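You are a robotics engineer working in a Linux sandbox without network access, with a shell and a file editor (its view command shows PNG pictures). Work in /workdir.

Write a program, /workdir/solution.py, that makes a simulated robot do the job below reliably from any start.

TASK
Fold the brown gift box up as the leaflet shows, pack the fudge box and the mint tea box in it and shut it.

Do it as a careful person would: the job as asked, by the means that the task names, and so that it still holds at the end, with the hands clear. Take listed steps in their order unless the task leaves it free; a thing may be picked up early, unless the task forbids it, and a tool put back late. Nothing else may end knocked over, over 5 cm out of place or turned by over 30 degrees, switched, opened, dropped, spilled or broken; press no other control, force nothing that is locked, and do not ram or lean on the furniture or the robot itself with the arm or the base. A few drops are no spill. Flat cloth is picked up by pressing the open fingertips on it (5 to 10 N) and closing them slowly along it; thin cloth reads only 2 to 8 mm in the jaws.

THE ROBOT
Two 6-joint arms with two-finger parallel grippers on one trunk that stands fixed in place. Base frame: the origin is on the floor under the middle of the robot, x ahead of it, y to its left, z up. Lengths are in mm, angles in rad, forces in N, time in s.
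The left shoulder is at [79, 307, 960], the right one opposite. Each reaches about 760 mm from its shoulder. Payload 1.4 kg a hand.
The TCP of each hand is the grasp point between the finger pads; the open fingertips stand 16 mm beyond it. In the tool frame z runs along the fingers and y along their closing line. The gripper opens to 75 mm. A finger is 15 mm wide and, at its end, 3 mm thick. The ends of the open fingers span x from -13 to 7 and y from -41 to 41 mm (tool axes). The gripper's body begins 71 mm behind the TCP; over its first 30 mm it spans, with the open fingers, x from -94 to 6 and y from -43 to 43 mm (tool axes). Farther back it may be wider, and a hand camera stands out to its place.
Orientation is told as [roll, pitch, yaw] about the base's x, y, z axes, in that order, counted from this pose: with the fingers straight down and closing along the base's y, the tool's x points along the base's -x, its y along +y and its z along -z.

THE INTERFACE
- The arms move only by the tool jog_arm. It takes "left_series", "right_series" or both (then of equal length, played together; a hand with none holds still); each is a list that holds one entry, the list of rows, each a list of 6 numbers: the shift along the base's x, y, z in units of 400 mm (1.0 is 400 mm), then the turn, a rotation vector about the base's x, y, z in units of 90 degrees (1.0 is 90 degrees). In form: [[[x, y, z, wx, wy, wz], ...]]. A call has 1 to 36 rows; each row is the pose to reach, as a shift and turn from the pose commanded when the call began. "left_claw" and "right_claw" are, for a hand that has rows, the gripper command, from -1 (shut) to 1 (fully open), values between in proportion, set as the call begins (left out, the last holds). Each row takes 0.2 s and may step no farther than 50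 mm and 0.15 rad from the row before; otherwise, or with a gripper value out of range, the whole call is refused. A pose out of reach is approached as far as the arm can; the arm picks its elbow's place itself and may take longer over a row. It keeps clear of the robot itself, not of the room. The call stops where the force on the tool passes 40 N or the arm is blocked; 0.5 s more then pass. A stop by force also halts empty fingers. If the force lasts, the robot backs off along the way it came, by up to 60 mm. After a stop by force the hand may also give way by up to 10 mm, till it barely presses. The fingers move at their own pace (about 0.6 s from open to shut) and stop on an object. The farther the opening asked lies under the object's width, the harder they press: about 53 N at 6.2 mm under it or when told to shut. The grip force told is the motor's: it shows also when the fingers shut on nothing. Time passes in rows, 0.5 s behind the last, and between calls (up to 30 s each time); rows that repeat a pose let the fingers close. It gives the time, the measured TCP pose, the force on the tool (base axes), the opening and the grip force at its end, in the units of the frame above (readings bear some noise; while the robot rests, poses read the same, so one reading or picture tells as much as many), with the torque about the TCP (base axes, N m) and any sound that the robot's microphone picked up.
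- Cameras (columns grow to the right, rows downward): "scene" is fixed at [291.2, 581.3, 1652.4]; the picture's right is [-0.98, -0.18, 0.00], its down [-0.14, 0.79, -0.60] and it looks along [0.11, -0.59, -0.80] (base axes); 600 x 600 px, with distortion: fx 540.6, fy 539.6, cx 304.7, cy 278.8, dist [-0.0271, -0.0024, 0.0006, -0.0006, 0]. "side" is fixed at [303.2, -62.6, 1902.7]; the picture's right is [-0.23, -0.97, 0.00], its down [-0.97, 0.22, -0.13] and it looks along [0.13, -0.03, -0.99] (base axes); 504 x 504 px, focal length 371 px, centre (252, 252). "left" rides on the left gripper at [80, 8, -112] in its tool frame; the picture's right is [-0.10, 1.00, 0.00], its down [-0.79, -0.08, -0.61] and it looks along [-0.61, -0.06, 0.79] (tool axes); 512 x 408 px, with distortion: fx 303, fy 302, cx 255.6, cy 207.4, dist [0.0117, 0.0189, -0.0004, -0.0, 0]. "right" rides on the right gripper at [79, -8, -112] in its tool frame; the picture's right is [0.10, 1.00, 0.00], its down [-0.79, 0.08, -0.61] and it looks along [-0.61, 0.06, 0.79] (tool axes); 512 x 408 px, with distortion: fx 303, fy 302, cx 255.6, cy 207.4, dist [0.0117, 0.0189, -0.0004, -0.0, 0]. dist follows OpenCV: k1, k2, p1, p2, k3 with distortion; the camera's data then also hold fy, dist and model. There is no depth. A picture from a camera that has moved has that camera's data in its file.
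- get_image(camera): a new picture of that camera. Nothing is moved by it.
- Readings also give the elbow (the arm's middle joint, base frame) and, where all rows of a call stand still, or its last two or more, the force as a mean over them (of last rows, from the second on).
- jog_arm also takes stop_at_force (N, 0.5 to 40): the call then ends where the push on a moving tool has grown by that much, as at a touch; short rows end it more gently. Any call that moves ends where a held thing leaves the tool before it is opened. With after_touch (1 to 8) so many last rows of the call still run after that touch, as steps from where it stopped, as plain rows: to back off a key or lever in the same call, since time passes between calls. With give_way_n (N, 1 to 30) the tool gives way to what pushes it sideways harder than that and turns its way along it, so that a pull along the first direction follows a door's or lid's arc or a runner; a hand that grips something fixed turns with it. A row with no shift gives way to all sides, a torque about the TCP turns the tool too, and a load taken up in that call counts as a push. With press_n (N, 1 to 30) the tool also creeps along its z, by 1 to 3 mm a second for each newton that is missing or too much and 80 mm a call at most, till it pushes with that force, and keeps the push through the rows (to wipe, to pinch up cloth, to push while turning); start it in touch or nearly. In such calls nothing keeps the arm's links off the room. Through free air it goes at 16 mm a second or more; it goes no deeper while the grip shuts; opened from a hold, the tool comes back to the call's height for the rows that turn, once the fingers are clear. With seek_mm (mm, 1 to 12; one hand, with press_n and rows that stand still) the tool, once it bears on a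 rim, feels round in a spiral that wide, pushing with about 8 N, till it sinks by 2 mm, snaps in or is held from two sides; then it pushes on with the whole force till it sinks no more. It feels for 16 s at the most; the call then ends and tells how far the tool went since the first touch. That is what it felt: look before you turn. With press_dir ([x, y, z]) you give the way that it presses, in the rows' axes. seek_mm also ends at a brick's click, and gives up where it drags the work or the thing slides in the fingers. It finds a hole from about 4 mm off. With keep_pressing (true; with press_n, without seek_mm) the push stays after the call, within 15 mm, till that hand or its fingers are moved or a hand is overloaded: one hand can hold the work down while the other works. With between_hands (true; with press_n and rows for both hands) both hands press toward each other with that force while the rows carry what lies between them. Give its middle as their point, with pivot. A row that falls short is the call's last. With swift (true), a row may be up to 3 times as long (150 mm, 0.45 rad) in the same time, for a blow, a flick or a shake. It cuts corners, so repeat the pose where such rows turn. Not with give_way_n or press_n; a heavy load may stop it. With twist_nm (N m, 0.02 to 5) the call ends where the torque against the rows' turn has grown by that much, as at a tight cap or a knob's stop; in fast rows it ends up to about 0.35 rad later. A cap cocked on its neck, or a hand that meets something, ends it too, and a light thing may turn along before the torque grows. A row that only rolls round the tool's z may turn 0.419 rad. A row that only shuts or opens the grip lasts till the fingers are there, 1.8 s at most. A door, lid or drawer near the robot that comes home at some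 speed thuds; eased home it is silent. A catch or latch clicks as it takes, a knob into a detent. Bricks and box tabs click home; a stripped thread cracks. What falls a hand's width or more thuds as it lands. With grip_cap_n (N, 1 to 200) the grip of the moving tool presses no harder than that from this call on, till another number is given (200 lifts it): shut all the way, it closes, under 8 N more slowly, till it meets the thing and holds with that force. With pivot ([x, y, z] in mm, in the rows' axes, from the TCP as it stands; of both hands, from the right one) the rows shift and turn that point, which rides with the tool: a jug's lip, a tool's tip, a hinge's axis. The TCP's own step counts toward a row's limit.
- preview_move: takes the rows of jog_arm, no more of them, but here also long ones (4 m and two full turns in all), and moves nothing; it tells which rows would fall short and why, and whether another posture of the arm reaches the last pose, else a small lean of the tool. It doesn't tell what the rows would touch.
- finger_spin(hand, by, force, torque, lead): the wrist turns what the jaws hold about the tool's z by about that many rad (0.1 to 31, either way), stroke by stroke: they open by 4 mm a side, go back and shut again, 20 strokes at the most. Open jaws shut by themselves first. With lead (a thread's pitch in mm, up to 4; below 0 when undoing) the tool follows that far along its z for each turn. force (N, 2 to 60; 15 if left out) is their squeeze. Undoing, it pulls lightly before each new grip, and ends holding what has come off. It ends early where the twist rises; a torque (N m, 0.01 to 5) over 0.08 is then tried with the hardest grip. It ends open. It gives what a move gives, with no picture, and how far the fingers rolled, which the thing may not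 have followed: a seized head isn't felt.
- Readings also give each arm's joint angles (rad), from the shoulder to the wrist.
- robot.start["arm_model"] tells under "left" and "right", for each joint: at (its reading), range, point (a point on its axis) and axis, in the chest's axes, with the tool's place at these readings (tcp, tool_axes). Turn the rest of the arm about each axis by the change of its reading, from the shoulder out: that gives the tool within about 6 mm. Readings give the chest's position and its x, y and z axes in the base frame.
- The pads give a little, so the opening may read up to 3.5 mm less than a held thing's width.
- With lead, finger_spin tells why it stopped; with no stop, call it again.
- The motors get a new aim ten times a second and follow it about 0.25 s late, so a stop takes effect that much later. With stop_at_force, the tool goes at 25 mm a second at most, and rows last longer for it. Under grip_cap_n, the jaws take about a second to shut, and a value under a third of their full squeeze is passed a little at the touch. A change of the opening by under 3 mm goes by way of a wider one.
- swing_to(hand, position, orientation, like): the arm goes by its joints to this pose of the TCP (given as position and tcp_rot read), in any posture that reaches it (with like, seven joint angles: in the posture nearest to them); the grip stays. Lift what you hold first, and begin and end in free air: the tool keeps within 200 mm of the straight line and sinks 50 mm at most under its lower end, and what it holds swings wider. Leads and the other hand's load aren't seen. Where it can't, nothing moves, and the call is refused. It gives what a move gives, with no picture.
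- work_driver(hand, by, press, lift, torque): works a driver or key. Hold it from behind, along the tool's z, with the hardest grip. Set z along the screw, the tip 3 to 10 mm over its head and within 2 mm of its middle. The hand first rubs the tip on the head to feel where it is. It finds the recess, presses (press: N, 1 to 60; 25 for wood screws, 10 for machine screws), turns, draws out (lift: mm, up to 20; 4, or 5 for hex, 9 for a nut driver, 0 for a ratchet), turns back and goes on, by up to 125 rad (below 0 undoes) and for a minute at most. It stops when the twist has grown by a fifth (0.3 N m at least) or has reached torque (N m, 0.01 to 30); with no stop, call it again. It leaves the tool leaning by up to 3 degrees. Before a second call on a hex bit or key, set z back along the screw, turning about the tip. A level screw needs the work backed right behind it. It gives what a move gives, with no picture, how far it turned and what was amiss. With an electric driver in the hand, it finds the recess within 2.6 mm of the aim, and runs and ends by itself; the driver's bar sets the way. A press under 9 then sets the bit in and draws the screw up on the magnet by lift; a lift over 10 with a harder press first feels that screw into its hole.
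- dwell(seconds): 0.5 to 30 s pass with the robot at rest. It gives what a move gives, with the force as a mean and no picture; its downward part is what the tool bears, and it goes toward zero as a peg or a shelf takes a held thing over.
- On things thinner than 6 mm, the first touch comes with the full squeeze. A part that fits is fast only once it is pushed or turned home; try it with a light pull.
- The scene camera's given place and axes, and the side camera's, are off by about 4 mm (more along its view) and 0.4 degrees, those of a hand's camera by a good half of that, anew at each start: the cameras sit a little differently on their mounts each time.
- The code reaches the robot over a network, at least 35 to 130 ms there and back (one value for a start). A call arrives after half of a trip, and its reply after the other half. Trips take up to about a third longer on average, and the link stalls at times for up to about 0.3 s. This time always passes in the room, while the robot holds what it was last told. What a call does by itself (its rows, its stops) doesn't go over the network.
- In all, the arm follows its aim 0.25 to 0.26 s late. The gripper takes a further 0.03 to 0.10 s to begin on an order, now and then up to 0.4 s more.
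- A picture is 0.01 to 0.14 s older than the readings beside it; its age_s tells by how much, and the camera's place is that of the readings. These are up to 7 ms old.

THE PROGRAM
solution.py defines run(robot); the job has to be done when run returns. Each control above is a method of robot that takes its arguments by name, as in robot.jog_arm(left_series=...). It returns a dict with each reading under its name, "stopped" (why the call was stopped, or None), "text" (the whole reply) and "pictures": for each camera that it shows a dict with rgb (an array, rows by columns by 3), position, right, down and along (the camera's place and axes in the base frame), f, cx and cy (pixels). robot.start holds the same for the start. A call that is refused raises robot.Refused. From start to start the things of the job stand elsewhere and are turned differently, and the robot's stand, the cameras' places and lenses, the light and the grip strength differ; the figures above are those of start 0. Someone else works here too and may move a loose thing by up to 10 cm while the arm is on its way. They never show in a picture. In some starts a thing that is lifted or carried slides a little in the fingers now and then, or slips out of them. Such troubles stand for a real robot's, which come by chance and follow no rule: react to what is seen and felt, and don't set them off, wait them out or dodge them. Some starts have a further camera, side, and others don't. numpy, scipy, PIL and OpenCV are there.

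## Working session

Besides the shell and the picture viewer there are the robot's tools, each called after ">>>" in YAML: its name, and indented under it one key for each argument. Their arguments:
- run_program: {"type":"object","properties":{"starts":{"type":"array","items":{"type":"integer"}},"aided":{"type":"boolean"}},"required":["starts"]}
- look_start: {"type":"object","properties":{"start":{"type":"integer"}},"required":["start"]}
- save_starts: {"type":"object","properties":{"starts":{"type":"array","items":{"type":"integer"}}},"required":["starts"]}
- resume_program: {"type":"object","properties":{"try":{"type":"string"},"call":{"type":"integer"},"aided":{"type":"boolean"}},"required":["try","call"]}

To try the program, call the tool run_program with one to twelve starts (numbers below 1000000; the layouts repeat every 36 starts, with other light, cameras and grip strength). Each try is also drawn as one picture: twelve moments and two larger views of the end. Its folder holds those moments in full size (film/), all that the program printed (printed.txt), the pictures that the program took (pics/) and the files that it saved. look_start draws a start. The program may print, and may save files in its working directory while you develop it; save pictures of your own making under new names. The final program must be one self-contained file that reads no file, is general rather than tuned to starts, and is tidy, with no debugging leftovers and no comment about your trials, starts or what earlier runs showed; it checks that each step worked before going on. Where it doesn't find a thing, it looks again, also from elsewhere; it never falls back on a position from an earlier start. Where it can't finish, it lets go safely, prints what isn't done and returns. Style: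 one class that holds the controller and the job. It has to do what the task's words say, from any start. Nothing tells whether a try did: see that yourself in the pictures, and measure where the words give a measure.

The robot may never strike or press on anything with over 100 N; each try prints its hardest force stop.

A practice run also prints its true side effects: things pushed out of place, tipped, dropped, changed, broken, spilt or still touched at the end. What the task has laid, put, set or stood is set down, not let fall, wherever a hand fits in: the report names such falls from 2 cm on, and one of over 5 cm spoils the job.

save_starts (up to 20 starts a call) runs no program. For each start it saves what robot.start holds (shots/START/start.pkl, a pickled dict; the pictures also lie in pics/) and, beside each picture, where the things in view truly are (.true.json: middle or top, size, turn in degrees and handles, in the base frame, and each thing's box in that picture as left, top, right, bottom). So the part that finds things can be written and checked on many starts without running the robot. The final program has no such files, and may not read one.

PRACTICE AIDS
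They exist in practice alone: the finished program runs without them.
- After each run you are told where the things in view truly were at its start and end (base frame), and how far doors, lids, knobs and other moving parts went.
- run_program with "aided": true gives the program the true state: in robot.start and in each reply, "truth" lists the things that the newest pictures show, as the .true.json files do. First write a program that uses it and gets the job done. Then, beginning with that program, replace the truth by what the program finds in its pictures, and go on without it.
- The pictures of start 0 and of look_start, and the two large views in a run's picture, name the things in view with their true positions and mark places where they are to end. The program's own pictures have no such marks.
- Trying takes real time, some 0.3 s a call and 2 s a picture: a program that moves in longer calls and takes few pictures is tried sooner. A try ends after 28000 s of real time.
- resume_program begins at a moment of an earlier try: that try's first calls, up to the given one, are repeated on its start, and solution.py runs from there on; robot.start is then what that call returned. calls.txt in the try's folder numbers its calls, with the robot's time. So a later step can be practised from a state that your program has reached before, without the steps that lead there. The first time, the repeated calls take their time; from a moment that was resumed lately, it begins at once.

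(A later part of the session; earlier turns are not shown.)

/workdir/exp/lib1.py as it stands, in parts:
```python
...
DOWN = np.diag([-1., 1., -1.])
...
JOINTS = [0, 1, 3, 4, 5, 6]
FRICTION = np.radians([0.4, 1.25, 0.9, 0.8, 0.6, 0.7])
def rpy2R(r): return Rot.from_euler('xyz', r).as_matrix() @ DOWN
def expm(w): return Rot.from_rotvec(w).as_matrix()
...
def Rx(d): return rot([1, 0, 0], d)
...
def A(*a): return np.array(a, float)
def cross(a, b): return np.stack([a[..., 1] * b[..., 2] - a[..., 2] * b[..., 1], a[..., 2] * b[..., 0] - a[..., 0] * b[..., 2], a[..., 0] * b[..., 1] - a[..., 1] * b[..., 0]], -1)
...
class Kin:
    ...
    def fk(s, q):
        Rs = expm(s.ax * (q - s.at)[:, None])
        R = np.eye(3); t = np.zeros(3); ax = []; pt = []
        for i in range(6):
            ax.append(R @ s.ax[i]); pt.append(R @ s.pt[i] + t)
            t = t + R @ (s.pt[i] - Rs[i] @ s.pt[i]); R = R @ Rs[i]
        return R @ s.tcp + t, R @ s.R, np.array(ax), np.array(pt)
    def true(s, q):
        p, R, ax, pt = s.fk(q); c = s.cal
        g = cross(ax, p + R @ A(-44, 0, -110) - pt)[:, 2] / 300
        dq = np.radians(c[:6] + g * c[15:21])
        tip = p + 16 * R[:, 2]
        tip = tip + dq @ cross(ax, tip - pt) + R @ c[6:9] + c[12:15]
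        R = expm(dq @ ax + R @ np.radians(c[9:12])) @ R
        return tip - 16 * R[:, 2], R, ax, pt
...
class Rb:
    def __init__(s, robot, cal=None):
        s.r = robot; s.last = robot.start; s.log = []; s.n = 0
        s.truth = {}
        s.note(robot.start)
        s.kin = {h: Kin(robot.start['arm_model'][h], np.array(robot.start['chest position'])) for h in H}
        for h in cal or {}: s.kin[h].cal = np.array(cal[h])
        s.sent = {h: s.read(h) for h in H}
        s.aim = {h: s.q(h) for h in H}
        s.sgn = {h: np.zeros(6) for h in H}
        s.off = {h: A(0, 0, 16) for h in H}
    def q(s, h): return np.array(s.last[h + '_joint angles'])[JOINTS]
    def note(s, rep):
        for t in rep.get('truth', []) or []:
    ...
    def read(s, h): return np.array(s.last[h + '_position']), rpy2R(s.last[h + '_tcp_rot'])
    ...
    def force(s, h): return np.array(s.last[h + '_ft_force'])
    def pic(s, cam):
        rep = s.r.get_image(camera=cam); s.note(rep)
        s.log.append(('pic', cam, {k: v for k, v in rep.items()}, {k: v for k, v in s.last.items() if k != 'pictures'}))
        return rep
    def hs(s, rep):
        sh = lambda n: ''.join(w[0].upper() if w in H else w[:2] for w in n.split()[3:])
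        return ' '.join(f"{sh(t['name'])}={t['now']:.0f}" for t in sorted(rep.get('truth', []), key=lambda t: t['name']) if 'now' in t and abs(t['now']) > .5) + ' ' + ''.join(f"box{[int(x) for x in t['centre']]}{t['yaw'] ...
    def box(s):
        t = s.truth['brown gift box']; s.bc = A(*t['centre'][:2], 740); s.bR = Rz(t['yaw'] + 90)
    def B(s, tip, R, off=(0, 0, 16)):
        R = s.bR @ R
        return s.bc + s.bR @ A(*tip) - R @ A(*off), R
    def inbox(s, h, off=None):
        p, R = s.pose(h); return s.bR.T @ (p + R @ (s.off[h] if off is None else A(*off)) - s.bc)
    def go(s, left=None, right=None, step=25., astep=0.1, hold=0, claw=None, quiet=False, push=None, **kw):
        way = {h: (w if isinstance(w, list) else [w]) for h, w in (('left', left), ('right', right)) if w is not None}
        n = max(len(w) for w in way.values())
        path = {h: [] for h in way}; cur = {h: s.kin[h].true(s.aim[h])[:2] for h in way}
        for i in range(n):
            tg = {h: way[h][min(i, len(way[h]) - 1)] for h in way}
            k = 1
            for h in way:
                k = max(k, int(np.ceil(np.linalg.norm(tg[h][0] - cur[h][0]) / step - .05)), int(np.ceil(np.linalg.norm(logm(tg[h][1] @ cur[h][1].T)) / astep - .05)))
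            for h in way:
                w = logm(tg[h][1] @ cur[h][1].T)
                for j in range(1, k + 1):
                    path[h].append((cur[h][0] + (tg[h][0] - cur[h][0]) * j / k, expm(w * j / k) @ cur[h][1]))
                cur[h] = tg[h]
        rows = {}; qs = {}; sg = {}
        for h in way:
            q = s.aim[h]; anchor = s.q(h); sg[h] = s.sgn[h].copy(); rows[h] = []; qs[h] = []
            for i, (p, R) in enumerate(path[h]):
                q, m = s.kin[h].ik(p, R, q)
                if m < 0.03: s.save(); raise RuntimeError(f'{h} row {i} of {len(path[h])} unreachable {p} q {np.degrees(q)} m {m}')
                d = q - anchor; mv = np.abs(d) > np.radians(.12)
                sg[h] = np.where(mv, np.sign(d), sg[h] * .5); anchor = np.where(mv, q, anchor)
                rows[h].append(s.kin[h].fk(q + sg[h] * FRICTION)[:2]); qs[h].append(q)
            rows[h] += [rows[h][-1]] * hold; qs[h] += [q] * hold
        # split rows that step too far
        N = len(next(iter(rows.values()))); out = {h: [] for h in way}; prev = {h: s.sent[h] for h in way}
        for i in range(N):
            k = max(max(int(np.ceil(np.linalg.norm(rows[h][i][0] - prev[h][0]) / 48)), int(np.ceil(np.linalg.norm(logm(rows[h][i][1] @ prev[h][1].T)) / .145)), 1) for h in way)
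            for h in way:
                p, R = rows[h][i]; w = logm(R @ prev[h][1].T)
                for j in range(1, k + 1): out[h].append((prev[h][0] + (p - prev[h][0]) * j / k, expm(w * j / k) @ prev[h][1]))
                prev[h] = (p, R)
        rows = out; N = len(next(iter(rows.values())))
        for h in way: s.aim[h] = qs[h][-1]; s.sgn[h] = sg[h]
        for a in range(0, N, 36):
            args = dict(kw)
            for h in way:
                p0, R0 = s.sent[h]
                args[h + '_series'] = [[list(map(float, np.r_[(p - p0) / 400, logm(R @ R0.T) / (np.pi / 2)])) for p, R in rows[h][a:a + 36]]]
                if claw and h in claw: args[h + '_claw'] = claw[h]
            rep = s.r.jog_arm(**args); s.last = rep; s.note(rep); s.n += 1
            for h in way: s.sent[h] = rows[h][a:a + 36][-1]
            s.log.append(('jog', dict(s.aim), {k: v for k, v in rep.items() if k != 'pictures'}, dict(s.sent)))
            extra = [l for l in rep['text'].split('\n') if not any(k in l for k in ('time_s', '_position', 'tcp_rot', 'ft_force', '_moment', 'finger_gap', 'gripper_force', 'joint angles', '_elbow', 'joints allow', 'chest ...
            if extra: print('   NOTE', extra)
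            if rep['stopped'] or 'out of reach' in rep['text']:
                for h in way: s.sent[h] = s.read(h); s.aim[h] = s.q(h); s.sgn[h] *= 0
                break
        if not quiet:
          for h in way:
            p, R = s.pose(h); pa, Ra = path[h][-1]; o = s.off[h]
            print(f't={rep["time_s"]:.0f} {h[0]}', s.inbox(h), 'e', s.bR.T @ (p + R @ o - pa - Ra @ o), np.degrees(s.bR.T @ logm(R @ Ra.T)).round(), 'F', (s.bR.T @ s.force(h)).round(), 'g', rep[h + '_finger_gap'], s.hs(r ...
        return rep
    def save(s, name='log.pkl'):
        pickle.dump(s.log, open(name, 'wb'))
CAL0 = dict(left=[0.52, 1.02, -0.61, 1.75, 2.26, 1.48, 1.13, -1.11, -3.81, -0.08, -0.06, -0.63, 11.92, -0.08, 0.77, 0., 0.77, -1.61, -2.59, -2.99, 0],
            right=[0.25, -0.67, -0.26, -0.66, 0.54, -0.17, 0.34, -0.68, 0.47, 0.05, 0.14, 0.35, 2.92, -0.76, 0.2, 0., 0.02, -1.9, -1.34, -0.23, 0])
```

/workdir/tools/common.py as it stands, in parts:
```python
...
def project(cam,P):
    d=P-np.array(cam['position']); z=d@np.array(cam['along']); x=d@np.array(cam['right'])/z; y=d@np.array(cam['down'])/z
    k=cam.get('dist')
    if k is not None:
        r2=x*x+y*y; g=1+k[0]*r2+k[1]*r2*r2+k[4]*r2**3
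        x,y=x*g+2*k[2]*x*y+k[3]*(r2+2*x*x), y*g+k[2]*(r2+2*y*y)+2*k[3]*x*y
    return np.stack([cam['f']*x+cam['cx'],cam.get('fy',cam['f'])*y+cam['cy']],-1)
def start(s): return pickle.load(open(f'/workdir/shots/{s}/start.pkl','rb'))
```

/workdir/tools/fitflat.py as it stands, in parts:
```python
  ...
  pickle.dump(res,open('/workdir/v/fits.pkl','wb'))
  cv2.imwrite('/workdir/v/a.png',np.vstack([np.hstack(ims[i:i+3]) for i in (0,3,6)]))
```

```bash
cd /workdir && python3 - <<'E'
s=open('exp/lib1.py').read()
s=s.replace("FRICTION = ","STIFF = np.array([80., 80, 80, 10, 10, 10]) * 1000\nFRICTION = ")
s=s.replace("        s.off = {h: A(0, 0, 16) for h in H}\n","        s.off = {h: A(0, 0, 16) for h in H}\n        s.F = {h: np.zeros(3) for h in H}\n")
s=s.replace("""    def B(s, tip, R, off=(0, 0, 16)):
        R = s.bR @ R
        return s.bc + s.bR @ A(*tip) - R @ A(*off), R""","""    def B(s, tip, R, off=(0, 0, 16), F=(0, 0, 0)):
        R = s.bR @ R
        return s.bc + s.bR @ A(*tip) - R @ A(*off), R, s.bR @ A(*F)""")
s=s.replace("cur = {h: s.kin[h].true(s.aim[h])[:2] for h in way}","cur = {h: s.kin[h].true(s.aim[h])[:2] + (s.F[h],) for h in way}")
s=s.replace("            k = 1\n            for h in way:\n                k = max(k, ","            k = 1\n            for h in way:\n                if len(tg[h]) == 2: tg[h] = tg[h] + (np.zeros(3),)\n                k = max(k, int(np.ceil(np.linalg.norm(tg[h][2] - cur[h][2]) / fstep)), ")
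s=s.replace("step=25., astep=0.1,","step=25., astep=0.1, fstep=4.,")
s=s.replace("expm(w * j / k) @ cur[h][1]))\n                cur[h] = tg[h]","expm(w * j / k) @ cur[h][1], cur[h][2] + (tg[h][2] - cur[h][2]) * j / k))\n                cur[h] = tg[h]")
s=s.replace("for i, (p, R) in enumerate(path[h]):","for i, (p, R, F) in enumerate(path[h]):")
s=s.replace("rows[h].append(s.kin[h].fk(q + sg[h] * FRICTION)[:2]); qs[h].append(q)","_, _, ax, pt = s.kin[h].fk(q); tau = cross(ax, p + R @ s.off[h] - pt) @ F\n                rows[h].append(s.kin[h].fk(q + sg[h] * FRICTION + tau / STIFF)[:2]); qs[h].append(q)")
s=s.replace("s.aim[h] = qs[h][-1]; s.sgn[h] = sg[h]","s.aim[h] = qs[h][-1]; s.sgn[h] = sg[h]; s.F[h] = path[h][-1][2]")
s=s.replace("s.aim[h] = s.q(h); s.sgn[h] *= 0","s.aim[h] = s.q(h); s.sgn[h] *= 0; s.F[h] = np.zeros(3)")
s=s.replace("pa, Ra = path[h][-1]","pa, Ra, _ = path[h][-1]")
open('exp/lib1.py','w').write(s)
E
cat > exp/e5.py <<'E'
def run(robot):
    r = Rb(robot, CAL0); r.box(); r.bc = A(411.8, -99.5, 740)
    Rr = Rx(25) @ DOWN
    r.go(right=r.B((-92, -40, 120), Rr), claw={'right': -1}, quiet=True)
    for z, f in ((20, 0), (6, 0), (2, 0), (2, 20)):
        r.go(right=r.B((-92, -40, z), Rr, F=(0, 0, -f)), step=20, quiet=f == 0)
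    off = (0, 37.5, 16); r.off['left'] = A(*off)
    P = lambda v, z, t=3, F=(0, 0, 0): r.B((-95, v, z), Rx(-t) @ DOWN, off, F)
    arc = lambda a, rho=44: P(100 + rho * np.cos(np.radians(a)), 3 + rho * np.sin(np.radians(a)), max(30 - a / 4, 0))
    r.go(left=P(166, 60), claw={'left': 1}, quiet=True)
    for z in (12, 4, 2):
        r.go(left=P(165, z), step=10, quiet=z > 2)
    r.go(left=P(160, 2, F=(0, -7, 0)), step=4)
    r.go(left=[P(100 + 60 * np.cos(np.radians(a)), 2 + 60 * np.sin(np.radians(a)), F=(0, -7 * np.cos(np.radians(a)), -7 * np.sin(np.radians(a)) + 1.5)) for a in (5, 10, 15, 20, 25, 30)], step=6)
    r.go(left=P(165, 32))
    r.go(left=[P(172, 20, 30), P(170, 7, 30), P(150, 7, 30)], step=8)
    r.pic('left')
    a0 = 20
    for a in (45, 70, 90, 110, 130, 150, 165):
        r.go(left=[arc(x) for x in np.arange(a0, a + 1, 5)], step=8)
        a0 = a - 60 if a > 80 else a - 35
        r.go(left=[arc(x) for x in np.arange(a, a0 - 1, -10)], step=8)
        if a in (90, 150): r.pic('left')
    r.go(left=[arc(x) for x in np.arange(a0, 40, -10)], step=8)
    for k in range(3):
        rep = robot.dwell(seconds=5); print(r.hs(rep))
    r.pic('left')
    r.save()
E
cat exp/lib1.py exp/e5.py > solution.py
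```

```text
(no output)
```

>>> run_program:
  starts: [0]
  aided: true

```text
start 0: the program ran to its end; ended at 82 s after 35 calls; force stops 0; side effects: welcome box front is still touched; picture: runs/010_start0/film.png
truly, at the start (base frame, mm): brown gift box middle [412.0, -100.0, 741.0], turned -86.0 degrees; fudge box middle [576.0, 158.0, 750.0], turned 102.0 degrees; brown gift box inside top [416.0, -99.0, 743.0], turned -86.0 degrees; mint tea box middle [464.0, -472.0, 750.0], turned 11.0 degrees; brown gift box right inner wall middle [426.0, -306.0, 741.0], turned to 0.0 degrees (shut 90.0, open 0.0); brown gift box left inner wall middle [398.0, 107.0, 741.0], turned to 0.0 degrees (shut 90.0, open 0.0); brown gift box right wall top middle [423.0, -271.0, 741.0], turned to 0.0 degrees (shut 90.0, open 0.0); brown gift box right front ear middle [325.0, -234.0, 741.0], turned to -0.0 degrees (shut 90.0, open 0.0); brown gift box left wall top middle [400.0, 72.0, 741.0], turned to 0.0 degrees (shut 90.0, open 0.0); brown gift box right outer wall middle [421.0, -235.0, 741.0], turned to 0.0 degrees (shut 90.0, open 0.0)
truly, at the end (base frame, mm): brown gift box middle [412.0, -100.0, 742.0], turned -86.0 degrees; fudge box middle [576.0, 158.0, 750.0], turned 102.0 degrees; brown gift box inside top [416.0, -100.0, 743.0], turned -86.0 degrees; mint tea box middle [464.0, -472.0, 750.0], turned 11.0 degrees; brown gift box left front ear middle [310.0, -5.0, 770.0], turned to 87.3 degrees (shut 90.0, open 0.0); brown gift box front wall middle [316.0, -106.0, 741.0], turned to 0.0 degrees (shut 90.0, open 0.0); brown gift box right front ear middle [325.0, -235.0, 742.0], turned to 0.0 degrees (shut 90.0, open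 0.0); brown gift box left outer wall middle [403.0, 36.0, 742.0], turned to 0.0 degrees (shut 90.0, open 0.0); brown gift box right outer wall middle [421.0, -236.0, 742.0], turned to 0.2 degrees (shut 90.0, open 0.0); brown gift box left wall top middle [401.0, 71.0, 742.0], turned to -0.0 degrees (shut 90.0, open 0.0); brown gift box left inner wall middle [398.0, 107.0, 742.0], turned to -0.0 degrees (shut 90.0, open 0.0); brown gift box right wall top middle [423.0, -272.0, 742.0], turned to -0.0 degrees (shut 90.0, open 0.0); brown gift box right inner wall middle [425.0, -307.0, 742.0], turned to -0.0 degrees (shut 90.0, open 0.0); brown gift box back wall middle [508.0, -94.0, 742.0], turned to -0.0 degrees (shut 90.0, open 0.0); brown gift box left back ear middle [498.0, 35.0, 742.0], turned to -0.0 degrees (shut 90.0, open 0.0); brown gift box right back ear middle [515.0, -222.0, 742.0], turned to -0.0 degrees (shut 90.0, open 0.0)
truly, parts that move: brown gift box right inner wall turns from 90 (shut) to 0 (open) degrees: 0 at the start, 0 to 0 on the way, -0 at the end; brown gift box left inner wall turns from 90 (shut) to 0 (open) degrees: 0 at the start, 0 to 0 on the way, -0 at the end; brown gift box right wall top turns from 90 (shut) to 0 (open) degrees: 0 at the start, 0 to 0 on the way, -0 at the end; brown gift box right front ear turns from 90 (shut) to 0 (open) degrees: -0 at the start, -0 to -0 on the way, 0 at the end; brown gift box left wall top turns from 90 (shut) to 0 (open) degrees: 0 at the start, 0 to 0 on the way, -0 at the end; brown gift box right outer wall turns from 90 (shut) to 0 (open) degrees: 0 at the start, 0 to 0.2 on the way, 0.2 at the end; brown gift box front wall turns from 90 (shut) to 0 (open) degrees: 0 at the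 start, 0 to 0 on the way, 0 at the end; brown gift box left front ear turns from 90 (shut) to 0 (open) degrees: -0 at the start, -0 to 166.3 on the way, 87.3 at the end
t=9 r [-93.3 -42.6   0.8] e [-1.3 -2.6 -1.2] [-1.  0.  0.] F [-1. -0. 19.] g 0.0  box[412, -100, 741]-86/0
t=16 l [-97.2 167.1   3.4] e [-2.2  2.1  1.4] [0. 0. 0.] F [-4.  2.  3.] g 75.1  box[412, -100, 742]-86/0
t=17 l [-95.4 153.2   4.5] e [-0.4 -6.8  2.5] [-2. -0. -0.] F [-2.  8.  2.] g 75.1  box[412, -100, 742]-86/0
t=19 l [-95.1 150.3  25.8] e [-0.1 -1.7 -6.2] [-1.  0. -0.] F [1. 6. 0.] g 75.1 Lfrea=20 box[412, -100, 742]-86/0
t=20 l [-94.5 163.4  29.3] e [ 0.5 -1.6 -2.7] [-1. -0.  0.] F [ 1. -2. -0.] g 75.1 Lfrea=3 box[412, -100, 742]-86/0
t=22 l [-98.  157.1   4.4] e [-3.   7.1 -2.6] [2. 1. 0.] F [-2.  4.  3.] g 75.1 Lfrea=3 box[412, -100, 742]-86/0
t=25 l [-98.2 149.7  29. ] e [-3.2 18.6 -5.1] [3. 0. 0.] F [-2.  5.  2.] g 75.1 Lfrea=27 box[412, -100, 742]-86/0
t=26 l [-102.3  156.7    5.7] e [-7.3 14.2 -8.7] [3. 1. 0.] F [-0.  1.  0.] g 75.1 Lfrea=8 box[412, -100, 742]-86/0
t=29 l [-99.  122.2  43.1] e [-4.   7.1 -1.3] [ 1.  1. -0.] F [-3.  4.  2.] g 75.1 Lfrea=62 box[412, -100, 742]-86/0
t=30 l [-99.9 142.5  27.7] e [-4.9  8.8 -3.6] [2. 1. 0.] F [ 2. -1. -1.] g 75.1 Lfrea=38 box[412, -100, 742]-86/0
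t=34 l [-97.1 106.1  43.9] e [-2.1  6.1 -3.1] [ 1.  0. -0.] F [-2.  5.  2.] g 75.1 Lfrea=79 box[412, -100, 742]-86/0
t=36 l [-97.4 141.4  21.9] e [-2.4  3.3 -3.1] [1. 0. 0.] F [ 2. -3. -1.] g 75.1 Lfrea=39 box[412, -100, 742]-86/0
t=40 l [-94.6  92.6  44.5] e [0.4 7.6 0.1] [ 1.  0. -0.] F [-2.  4.  1.] g 75.1 Lfrea=96 box[412, -100, 742]-86/0
t=43 l [-99.7 133.7  34.1] e [-4.7  5.4 -2.6] [2. 1. 0.] F [ 1. -3. -1.] g 75.1 Lfrea=49 box[412, -100, 742]-86/0
t=47 l [-94.6  76.6  39.2] e [0.4 4.9 2.5] [ 1.  0. -0.] F [-3.  4.  1.] g 75.1 Lfrea=120 box[412, -100, 742]-86/0
t=50 l [-96.9 120.5  41.1] e [-1.9  5.4 -3.2] [1. 1. 0.] F [ 2. -2. -0.] g 75.1 Lfrea=66 box[412, -100, 742]-86/0
t=54 l [-95.3  65.8  25. ] e [-0.3  3.9  0. ] [ 1.  0. -0.] F [-2.  5.  1.] g 75.1 Lfrea=150 box[412, -100, 742]-86/0
t=57 l [-97.  104.7  42.8] e [-2.   4.7 -4.2] [1. 1. 0.] F [ 2. -2. -1.] g 75.1 Lfrea=82 box[412, -100, 742]-86/0
t=60 l [-95.4  60.2  16.7] e [-0.4  2.7  2.3] [ 0. -0. -0.] F [-3.  4.  1.] g 75.1 Lfrea=166 box[412, -100, 742]-86/0
t=63 l [-97.1  93.8  41.4] e [-2.1  5.2 -4.1] [ 1.  1. -0.] F [ 2. -3. -0.] g 75.1 Lfrea=98 box[412, -100, 742]-86/0
t=66 l [-98.7 136.9  31.7] e [-3.7  5.7 -2.4] [2. 1. 0.] F [ 2. -1. -1.] g 75.1 Lfrea=87 box[412, -100, 742]-86/0
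Lfrea=87 box[412, -100, 742]-86/0
Lfrea=87 box[412, -100, 742]-86/0
Lfrea=87 box[412, -100, 742]-86/0
```

```bash
cd /workdir
cat > tools/tops.py <<'E'
from common import *
xs=np.arange(1100,-100,-4.); ys=np.arange(900,-900,-4.)
X,Y=np.meshgrid(xs,ys,indexing='ij'); ims=[]
for s in [0,1,2,3,5,7,10,14,15,17,20,22,23,24,25,28,31,33,34,35]:
    cam=start(s)['pictures']['side']
    m=project(cam,np.stack([X,Y,X*0+740],-1)).astype(np.float32)
    im=cv2.remap(cam['rgb'],m[...,0],m[...,1],cv2.INTER_LINEAR)[...,::-1].copy()
    for x in range(0,1100,200): cv2.line(im,(0,(1100-x)//4),(450,(1100-x)//4),(255,255,255) if x==400 else (120,120,0))
    for y in range(-800,900,200): cv2.line(im,((900-y)//4,0),((900-y)//4,300),(255,255,255) if y==0 else (120,120,0))
    cv2.putText(im,str(s),(5,25),0,.9,(255,255,0),2); ims.append(im)
cv2.imwrite('/workdir/v/a.png',np.vstack([np.hstack(ims[i:i+4]) for i in range(0,20,4)]))
E
cd tools; python3 tops.py
```

```text
(no output)
```

View /workdir/v/a.png

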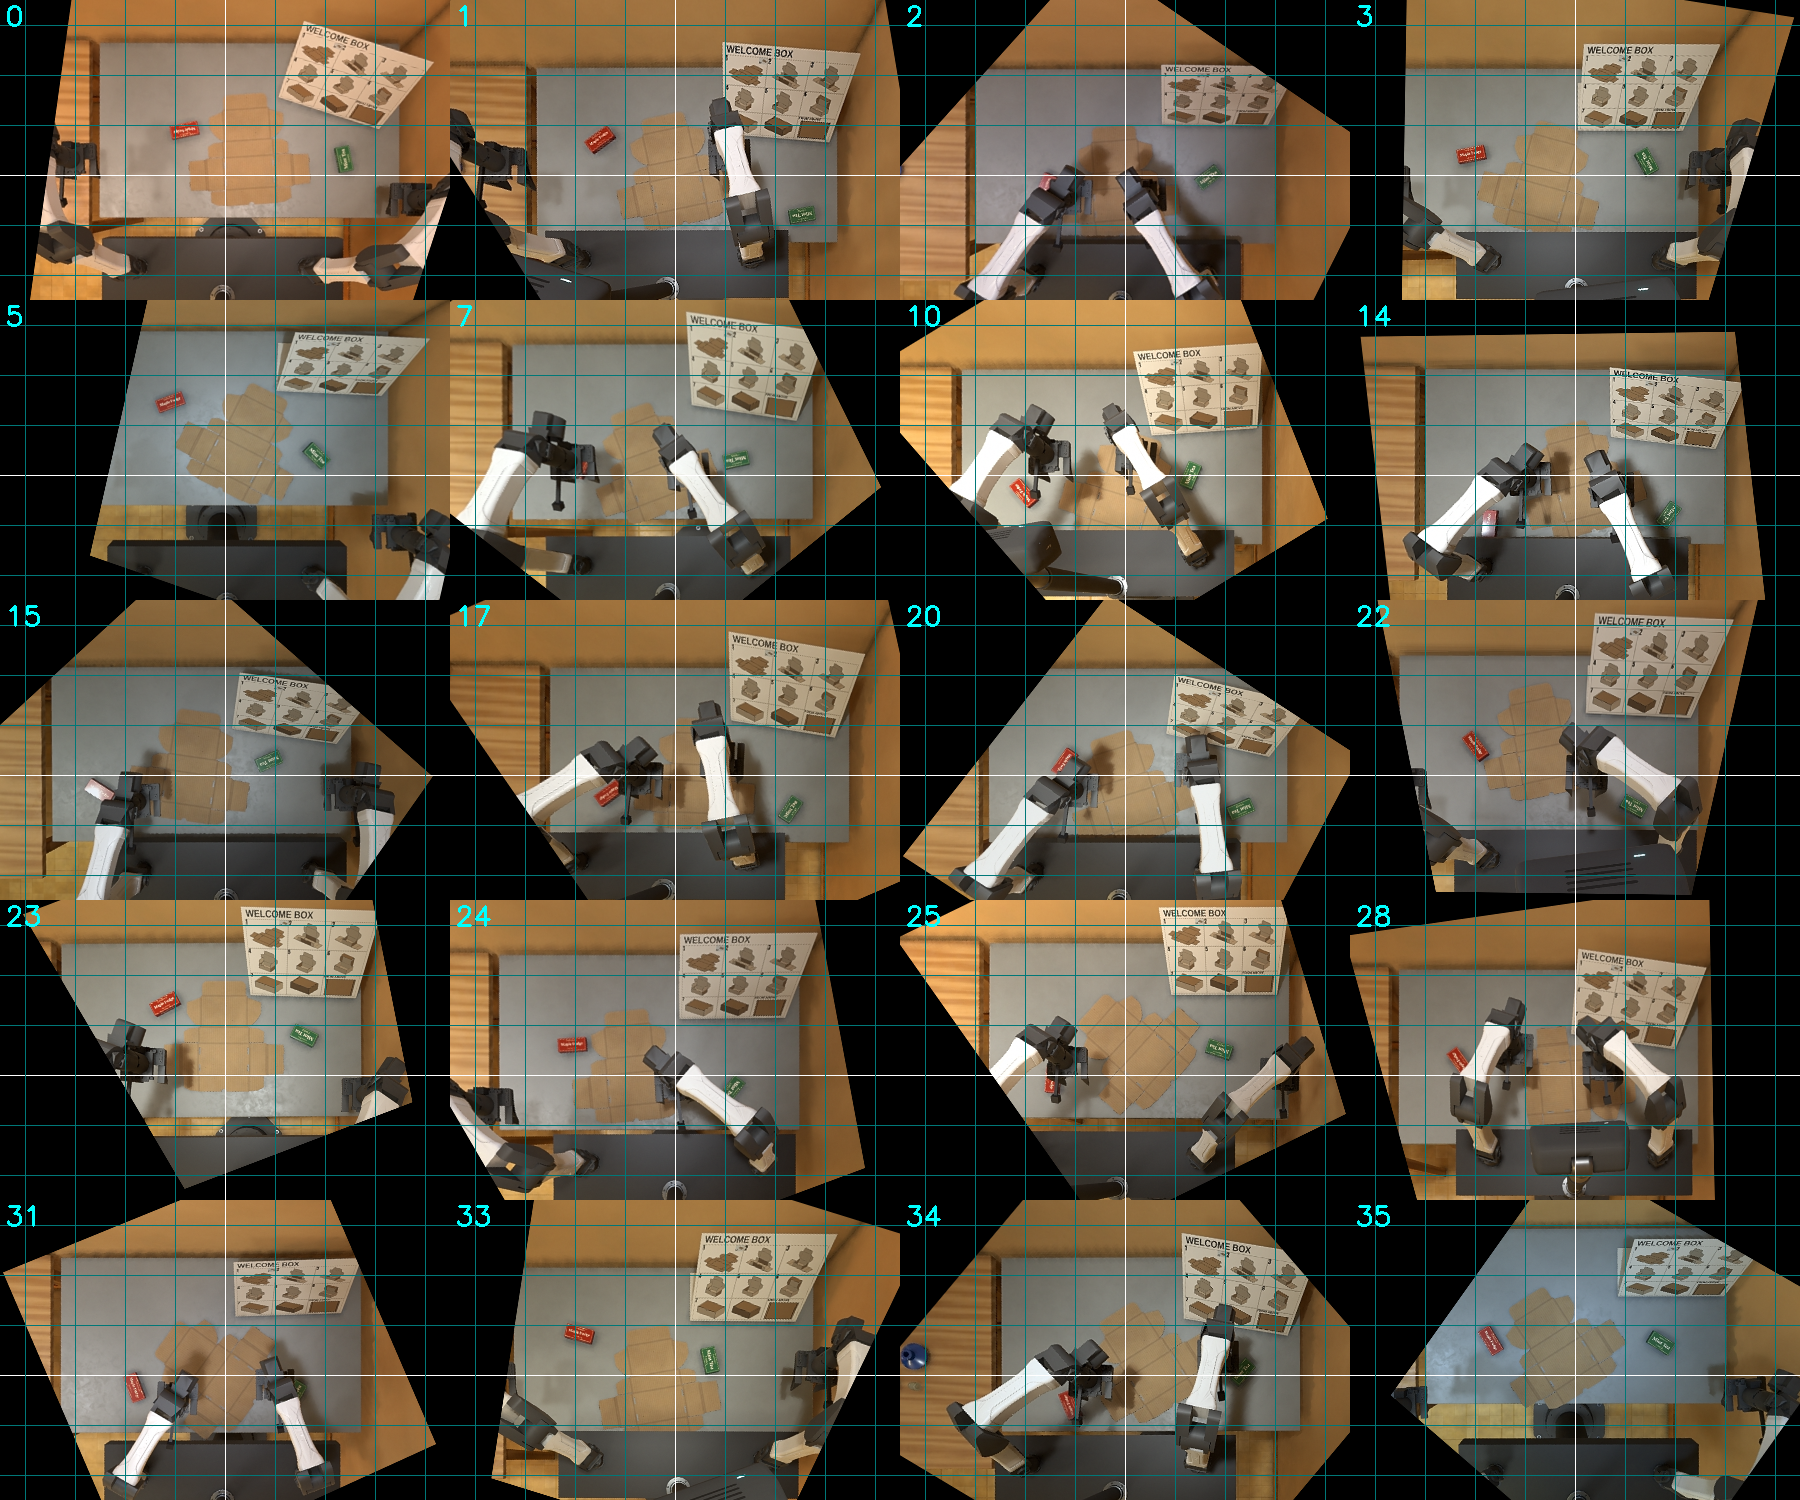

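```bash
cd /workdir; ls; cat exp/lib1.py; cat exp/e5.py
```

```text
exp
pics
runs
shots
solution.py
start0
tools
v
import numpy as np, pickle, time
from scipy.spatial.transform import Rotation as Rot
np.set_printoptions(suppress=True, precision=1, linewidth=200)
DOWN = np.diag([-1., 1., -1.])
H = ('left', 'right')
JOINTS = [0, 1, 3, 4, 5, 6]
STIFF = np.array([80., 80, 80, 10, 10, 10]) * 1000
FRICTION = np.radians([0.4, 1.25, 0.9, 0.8, 0.6, 0.7])
def rpy2R(r): return Rot.from_euler('xyz', r).as_matrix() @ DOWN
def expm(w): return Rot.from_rotvec(w).as_matrix()
def logm(R): return Rot.from_matrix(R).as_rotvec()
def rot(axis, deg): return expm(np.array(axis, float) / np.linalg.norm(axis) * np.radians(deg))
def Rx(d): return rot([1, 0, 0], d)
def Ry(d): return rot([0, 1, 0], d)
def Rz(d): return rot([0, 0, 1], d)
def A(*a): return np.array(a, float)
def cross(a, b): return np.stack([a[..., 1] * b[..., 2] - a[..., 2] * b[..., 1], a[..., 2] * b[..., 0] - a[..., 0] * b[..., 2], a[..., 0] * b[..., 1] - a[..., 1] * b[..., 0]], -1)
def frame(z, x):
    z = np.array(z, float); z /= np.linalg.norm(z)
    x = np.array(x, float); x -= z * (x @ z); x /= np.linalg.norm(x)
    return np.c_[x, np.cross(z, x), z]
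class Kin:
    def __init__(s, m, chest):
        k = JOINTS
        s.at = np.array(m['at'])[k]; s.rng = np.array(m['range'])[k]
        s.pt = np.array(m['point'])[k] + chest; s.ax = np.array(m['axis'])[k]
        s.ax /= np.linalg.norm(s.ax, axis=1)[:, None]
        s.tcp = np.array(m['tcp']) + chest; s.R = Rot.from_matrix(np.array(m['tool_axes']).T).as_matrix()
        s.cal = np.zeros(21)
    def fk(s, q):
        Rs = expm(s.ax * (q - s.at)[:, None])
        R = np.eye(3); t = np.zeros(3); ax = []; pt = []
        for i in range(6):
            ax.append(R @ s.ax[i]); pt.append(R @ s.pt[i] + t)
            t = t + R @ (s.pt[i] - Rs[i] @ s.pt[i]); R = R @ Rs[i]
        return R @ s.tcp + t, R @ s.R, np.array(ax), np.array(pt)
    def true(s, q):
        p, R, ax, pt = s.fk(q); c = s.cal
        g = cross(ax, p + R @ A(-44, 0, -110) - pt)[:, 2] / 300
        dq = np.radians(c[:6] + g * c[15:21])
        tip = p + 16 * R[:, 2]
        tip = tip + dq @ cross(ax, tip - pt) + R @ c[6:9] + c[12:15]
        R = expm(dq @ ax + R @ np.radians(c[9:12])) @ R
        return tip - 16 * R[:, 2], R, ax, pt
    def ik(s, p, R, q):
        q = q.copy()
        for it in range(40):
            pp, RR, ax, pt = s.true(q)
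            e = np.r_[(p - pp) / 300, logm(R @ RR.T)]
            if np.abs(e).max() < 3e-4: break
            J = np.r_[cross(ax, pp - pt).T / 300, ax.T]
            d = J.T @ np.linalg.solve(J @ J.T + 1e-4 * np.eye(6), e)
            q += d * min(1, .4 / np.abs(d).max())
        m = np.minimum(q - s.rng[:, 0], s.rng[:, 1] - q)
        return q, (m.min() if np.abs(e).max() < 1e-3 else -9)
class Rb:
    def __init__(s, robot, cal=None):
        s.r = robot; s.last = robot.start; s.log = []; s.n = 0
        s.truth = {}
        s.note(robot.start)
        s.kin = {h: Kin(robot.start['arm_model'][h], np.array(robot.start['chest position'])) for h in H}
        for h in cal or {}: s.kin[h].cal = np.array(cal[h])
        s.sent = {h: s.read(h) for h in H}
        s.aim = {h: s.q(h) for h in H}
        s.sgn = {h: np.zeros(6) for h in H}
        s.off = {h: A(0, 0, 16) for h in H}
        s.F = {h: np.zeros(3) for h in H}
    def q(s, h): return np.array(s.last[h + '_joint angles'])[JOINTS]
    def note(s, rep):
        for t in rep.get('truth', []) or []:
            s.truth[t['name'].replace('brown gift box ', '')] = t
    def read(s, h): return np.array(s.last[h + '_position']), rpy2R(s.last[h + '_tcp_rot'])
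    def pose(s, h): return s.kin[h].true(s.q(h))[:2]
    def force(s, h): return np.array(s.last[h + '_ft_force'])
    def pic(s, cam):
        rep = s.r.get_image(camera=cam); s.note(rep)
        s.log.append(('pic', cam, {k: v for k, v in rep.items()}, {k: v for k, v in s.last.items() if k != 'pictures'}))
        return rep
    def hs(s, rep):
        sh = lambda n: ''.join(w[0].upper() if w in H else w[:2] for w in n.split()[3:])
        return ' '.join(f"{sh(t['name'])}={t['now']:.0f}" for t in sorted(rep.get('truth', []), key=lambda t: t['name']) if 'now' in t and abs(t['now']) > .5) + ' ' + ''.join(f"box{[int(x) for x in t['centre']]}{t['yaw']:.0f}/{t['tilt']}" for t in rep.get('truth', []) if t['name'] == 'brown gift box')
    def box(s):
        t = s.truth['brown gift box']; s.bc = A(*t['centre'][:2], 740); s.bR = Rz(t['yaw'] + 90)
    def B(s, tip, R, off=(0, 0, 16), F=(0, 0, 0)):
        R = s.bR @ R
        return s.bc + s.bR @ A(*tip) - R @ A(*off), R, s.bR @ A(*F)
    def inbox(s, h, off=None):
        p, R = s.pose(h); return s.bR.T @ (p + R @ (s.off[h] if off is None else A(*off)) - s.bc)
    def go(s, left=None, right=None, step=25., astep=0.1, fstep=4., hold=0, claw=None, quiet=False, push=None, **kw):
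        way = {h: (w if isinstance(w, list) else [w]) for h, w in (('left', left), ('right', right)) if w is not None}
        n = max(len(w) for w in way.values())
        path = {h: [] for h in way}; cur = {h: s.kin[h].true(s.aim[h])[:2] + (s.F[h],) for h in way}
        for i in range(n):
            tg = {h: way[h][min(i, len(way[h]) - 1)] for h in way}
            k = 1
            for h in way:
                if len(tg[h]) == 2: tg[h] = tg[h] + (np.zeros(3),)
                k = max(k, int(np.ceil(np.linalg.norm(tg[h][2] - cur[h][2]) / fstep)), int(np.ceil(np.linalg.norm(tg[h][0] - cur[h][0]) / step - .05)), int(np.ceil(np.linalg.norm(logm(tg[h][1] @ cur[h][1].T)) / astep - .05)))
            for h in way:
                w = logm(tg[h][1] @ cur[h][1].T)
                for j in range(1, k + 1):
                    path[h].append((cur[h][0] + (tg[h][0] - cur[h][0]) * j / k, expm(w * j / k) @ cur[h][1], cur[h][2] + (tg[h][2] - cur[h][2]) * j / k))
                cur[h] = tg[h]
        rows = {}; qs = {}; sg = {}
        for h in way:
            q = s.aim[h]; anchor = s.q(h); sg[h] = s.sgn[h].copy(); rows[h] = []; qs[h] = []
            for i, (p, R, F) in enumerate(path[h]):
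                q, m = s.kin[h].ik(p, R, q)
                if m < 0.03: s.save(); raise RuntimeError(f'{h} row {i} of {len(path[h])} unreachable {p} q {np.degrees(q)} m {m}')
                d = q - anchor; mv = np.abs(d) > np.radians(.12)
                sg[h] = np.where(mv, np.sign(d), sg[h] * .5); anchor = np.where(mv, q, anchor)
                _, _, ax, pt = s.kin[h].fk(q); tau = cross(ax, p + R @ s.off[h] - pt) @ F
                rows[h].append(s.kin[h].fk(q + sg[h] * FRICTION + tau / STIFF)[:2]); qs[h].append(q)
            rows[h] += [rows[h][-1]] * hold; qs[h] += [q] * hold
        # split rows that step too far
        N = len(next(iter(rows.values()))); out = {h: [] for h in way}; prev = {h: s.sent[h] for h in way}
        for i in range(N):
            k = max(max(int(np.ceil(np.linalg.norm(rows[h][i][0] - prev[h][0]) / 48)), int(np.ceil(np.linalg.norm(logm(rows[h][i][1] @ prev[h][1].T)) / .145)), 1) for h in way)
            for h in way:
                p, R = rows[h][i]; w = logm(R @ prev[h][1].T)
                for j in range(1, k + 1): out[h].append((prev[h][0] + (p - prev[h][0]) * j / k, expm(w * j / k) @ prev[h][1]))
                prev[h] = (p, R)
        rows = out; N = len(next(iter(rows.values())))
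        for h in way: s.aim[h] = qs[h][-1]; s.sgn[h] = sg[h]; s.F[h] = path[h][-1][2]
        for a in range(0, N, 36):
            args = dict(kw)
            for h in way:
                p0, R0 = s.sent[h]
                args[h + '_series'] = [[list(map(float, np.r_[(p - p0) / 400, logm(R @ R0.T) / (np.pi / 2)])) for p, R in rows[h][a:a + 36]]]
                if claw and h in claw: args[h + '_claw'] = claw[h]
            rep = s.r.jog_arm(**args); s.last = rep; s.note(rep); s.n += 1
            for h in way: s.sent[h] = rows[h][a:a + 36][-1]
            s.log.append(('jog', dict(s.aim), {k: v for k, v in rep.items() if k != 'pictures'}, dict(s.sent)))
            extra = [l for l in rep['text'].split('\n') if not any(k in l for k in ('time_s', '_position', 'tcp_rot', 'ft_force', '_moment', 'finger_gap', 'gripper_force', 'joint angles', '_elbow', 'joints allow', 'chest ', 'stops so far'))]
            if extra: print('   NOTE', extra)
            if rep['stopped'] or 'out of reach' in rep['text']:
                for h in way: s.sent[h] = s.read(h); s.aim[h] = s.q(h); s.sgn[h] *= 0; s.F[h] = np.zeros(3)
                break
        if not quiet:
          for h in way:
            p, R = s.pose(h); pa, Ra, _ = path[h][-1]; o = s.off[h]
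            print(f't={rep["time_s"]:.0f} {h[0]}', s.inbox(h), 'e', s.bR.T @ (p + R @ o - pa - Ra @ o), np.degrees(s.bR.T @ logm(R @ Ra.T)).round(), 'F', (s.bR.T @ s.force(h)).round(), 'g', rep[h + '_finger_gap'], s.hs(rep))
        return rep
    def save(s, name='log.pkl'):
        pickle.dump(s.log, open(name, 'wb'))
CAL0 = dict(left=[0.52, 1.02, -0.61, 1.75, 2.26, 1.48, 1.13, -1.11, -3.81, -0.08, -0.06, -0.63, 11.92, -0.08, 0.77, 0., 0.77, -1.61, -2.59, -2.99, 0],
            right=[0.25, -0.67, -0.26, -0.66, 0.54, -0.17, 0.34, -0.68, 0.47, 0.05, 0.14, 0.35, 2.92, -0.76, 0.2, 0., 0.02, -1.9, -1.34, -0.23, 0])
def run(robot):
    r = Rb(robot, CAL0); r.box(); r.bc = A(411.8, -99.5, 740)
    Rr = Rx(25) @ DOWN
    r.go(right=r.B((-92, -40, 120), Rr), claw={'right': -1}, quiet=True)
    for z, f in ((20, 0), (6, 0), (2, 0), (2, 20)):
        r.go(right=r.B((-92, -40, z), Rr, F=(0, 0, -f)), step=20, quiet=f == 0)
    off = (0, 37.5, 16); r.off['left'] = A(*off)
    P = lambda v, z, t=3, F=(0, 0, 0): r.B((-95, v, z), Rx(-t) @ DOWN, off, F)
    arc = lambda a, rho=44: P(100 + rho * np.cos(np.radians(a)), 3 + rho * np.sin(np.radians(a)), max(30 - a / 4, 0))
    r.go(left=P(166, 60), claw={'left': 1}, quiet=True)
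    for z in (12, 4, 2):
        r.go(left=P(165, z), step=10, quiet=z > 2)
    r.go(left=P(160, 2, F=(0, -7, 0)), step=4)
    r.go(left=[P(100 + 60 * np.cos(np.radians(a)), 2 + 60 * np.sin(np.radians(a)), F=(0, -7 * np.cos(np.radians(a)), -7 * np.sin(np.radians(a)) + 1.5)) for a in (5, 10, 15, 20, 25, 30)], step=6)
    r.go(left=P(165, 32))
    r.go(left=[P(172, 20, 30), P(170, 7, 30), P(150, 7, 30)], step=8)
    r.pic('left')
    a0 = 20
    for a in (45, 70, 90, 110, 130, 150, 165):
        r.go(left=[arc(x) for x in np.arange(a0, a + 1, 5)], step=8)
        a0 = a - 60 if a > 80 else a - 35
        r.go(left=[arc(x) for x in np.arange(a, a0 - 1, -10)], step=8)
        if a in (90, 150): r.pic('left')
    r.go(left=[arc(x) for x in np.arange(a0, 40, -10)], step=8)
    for k in range(3):
        rep = robot.dwell(seconds=5); print(r.hs(rep))
    r.pic('left')
    r.save()
```

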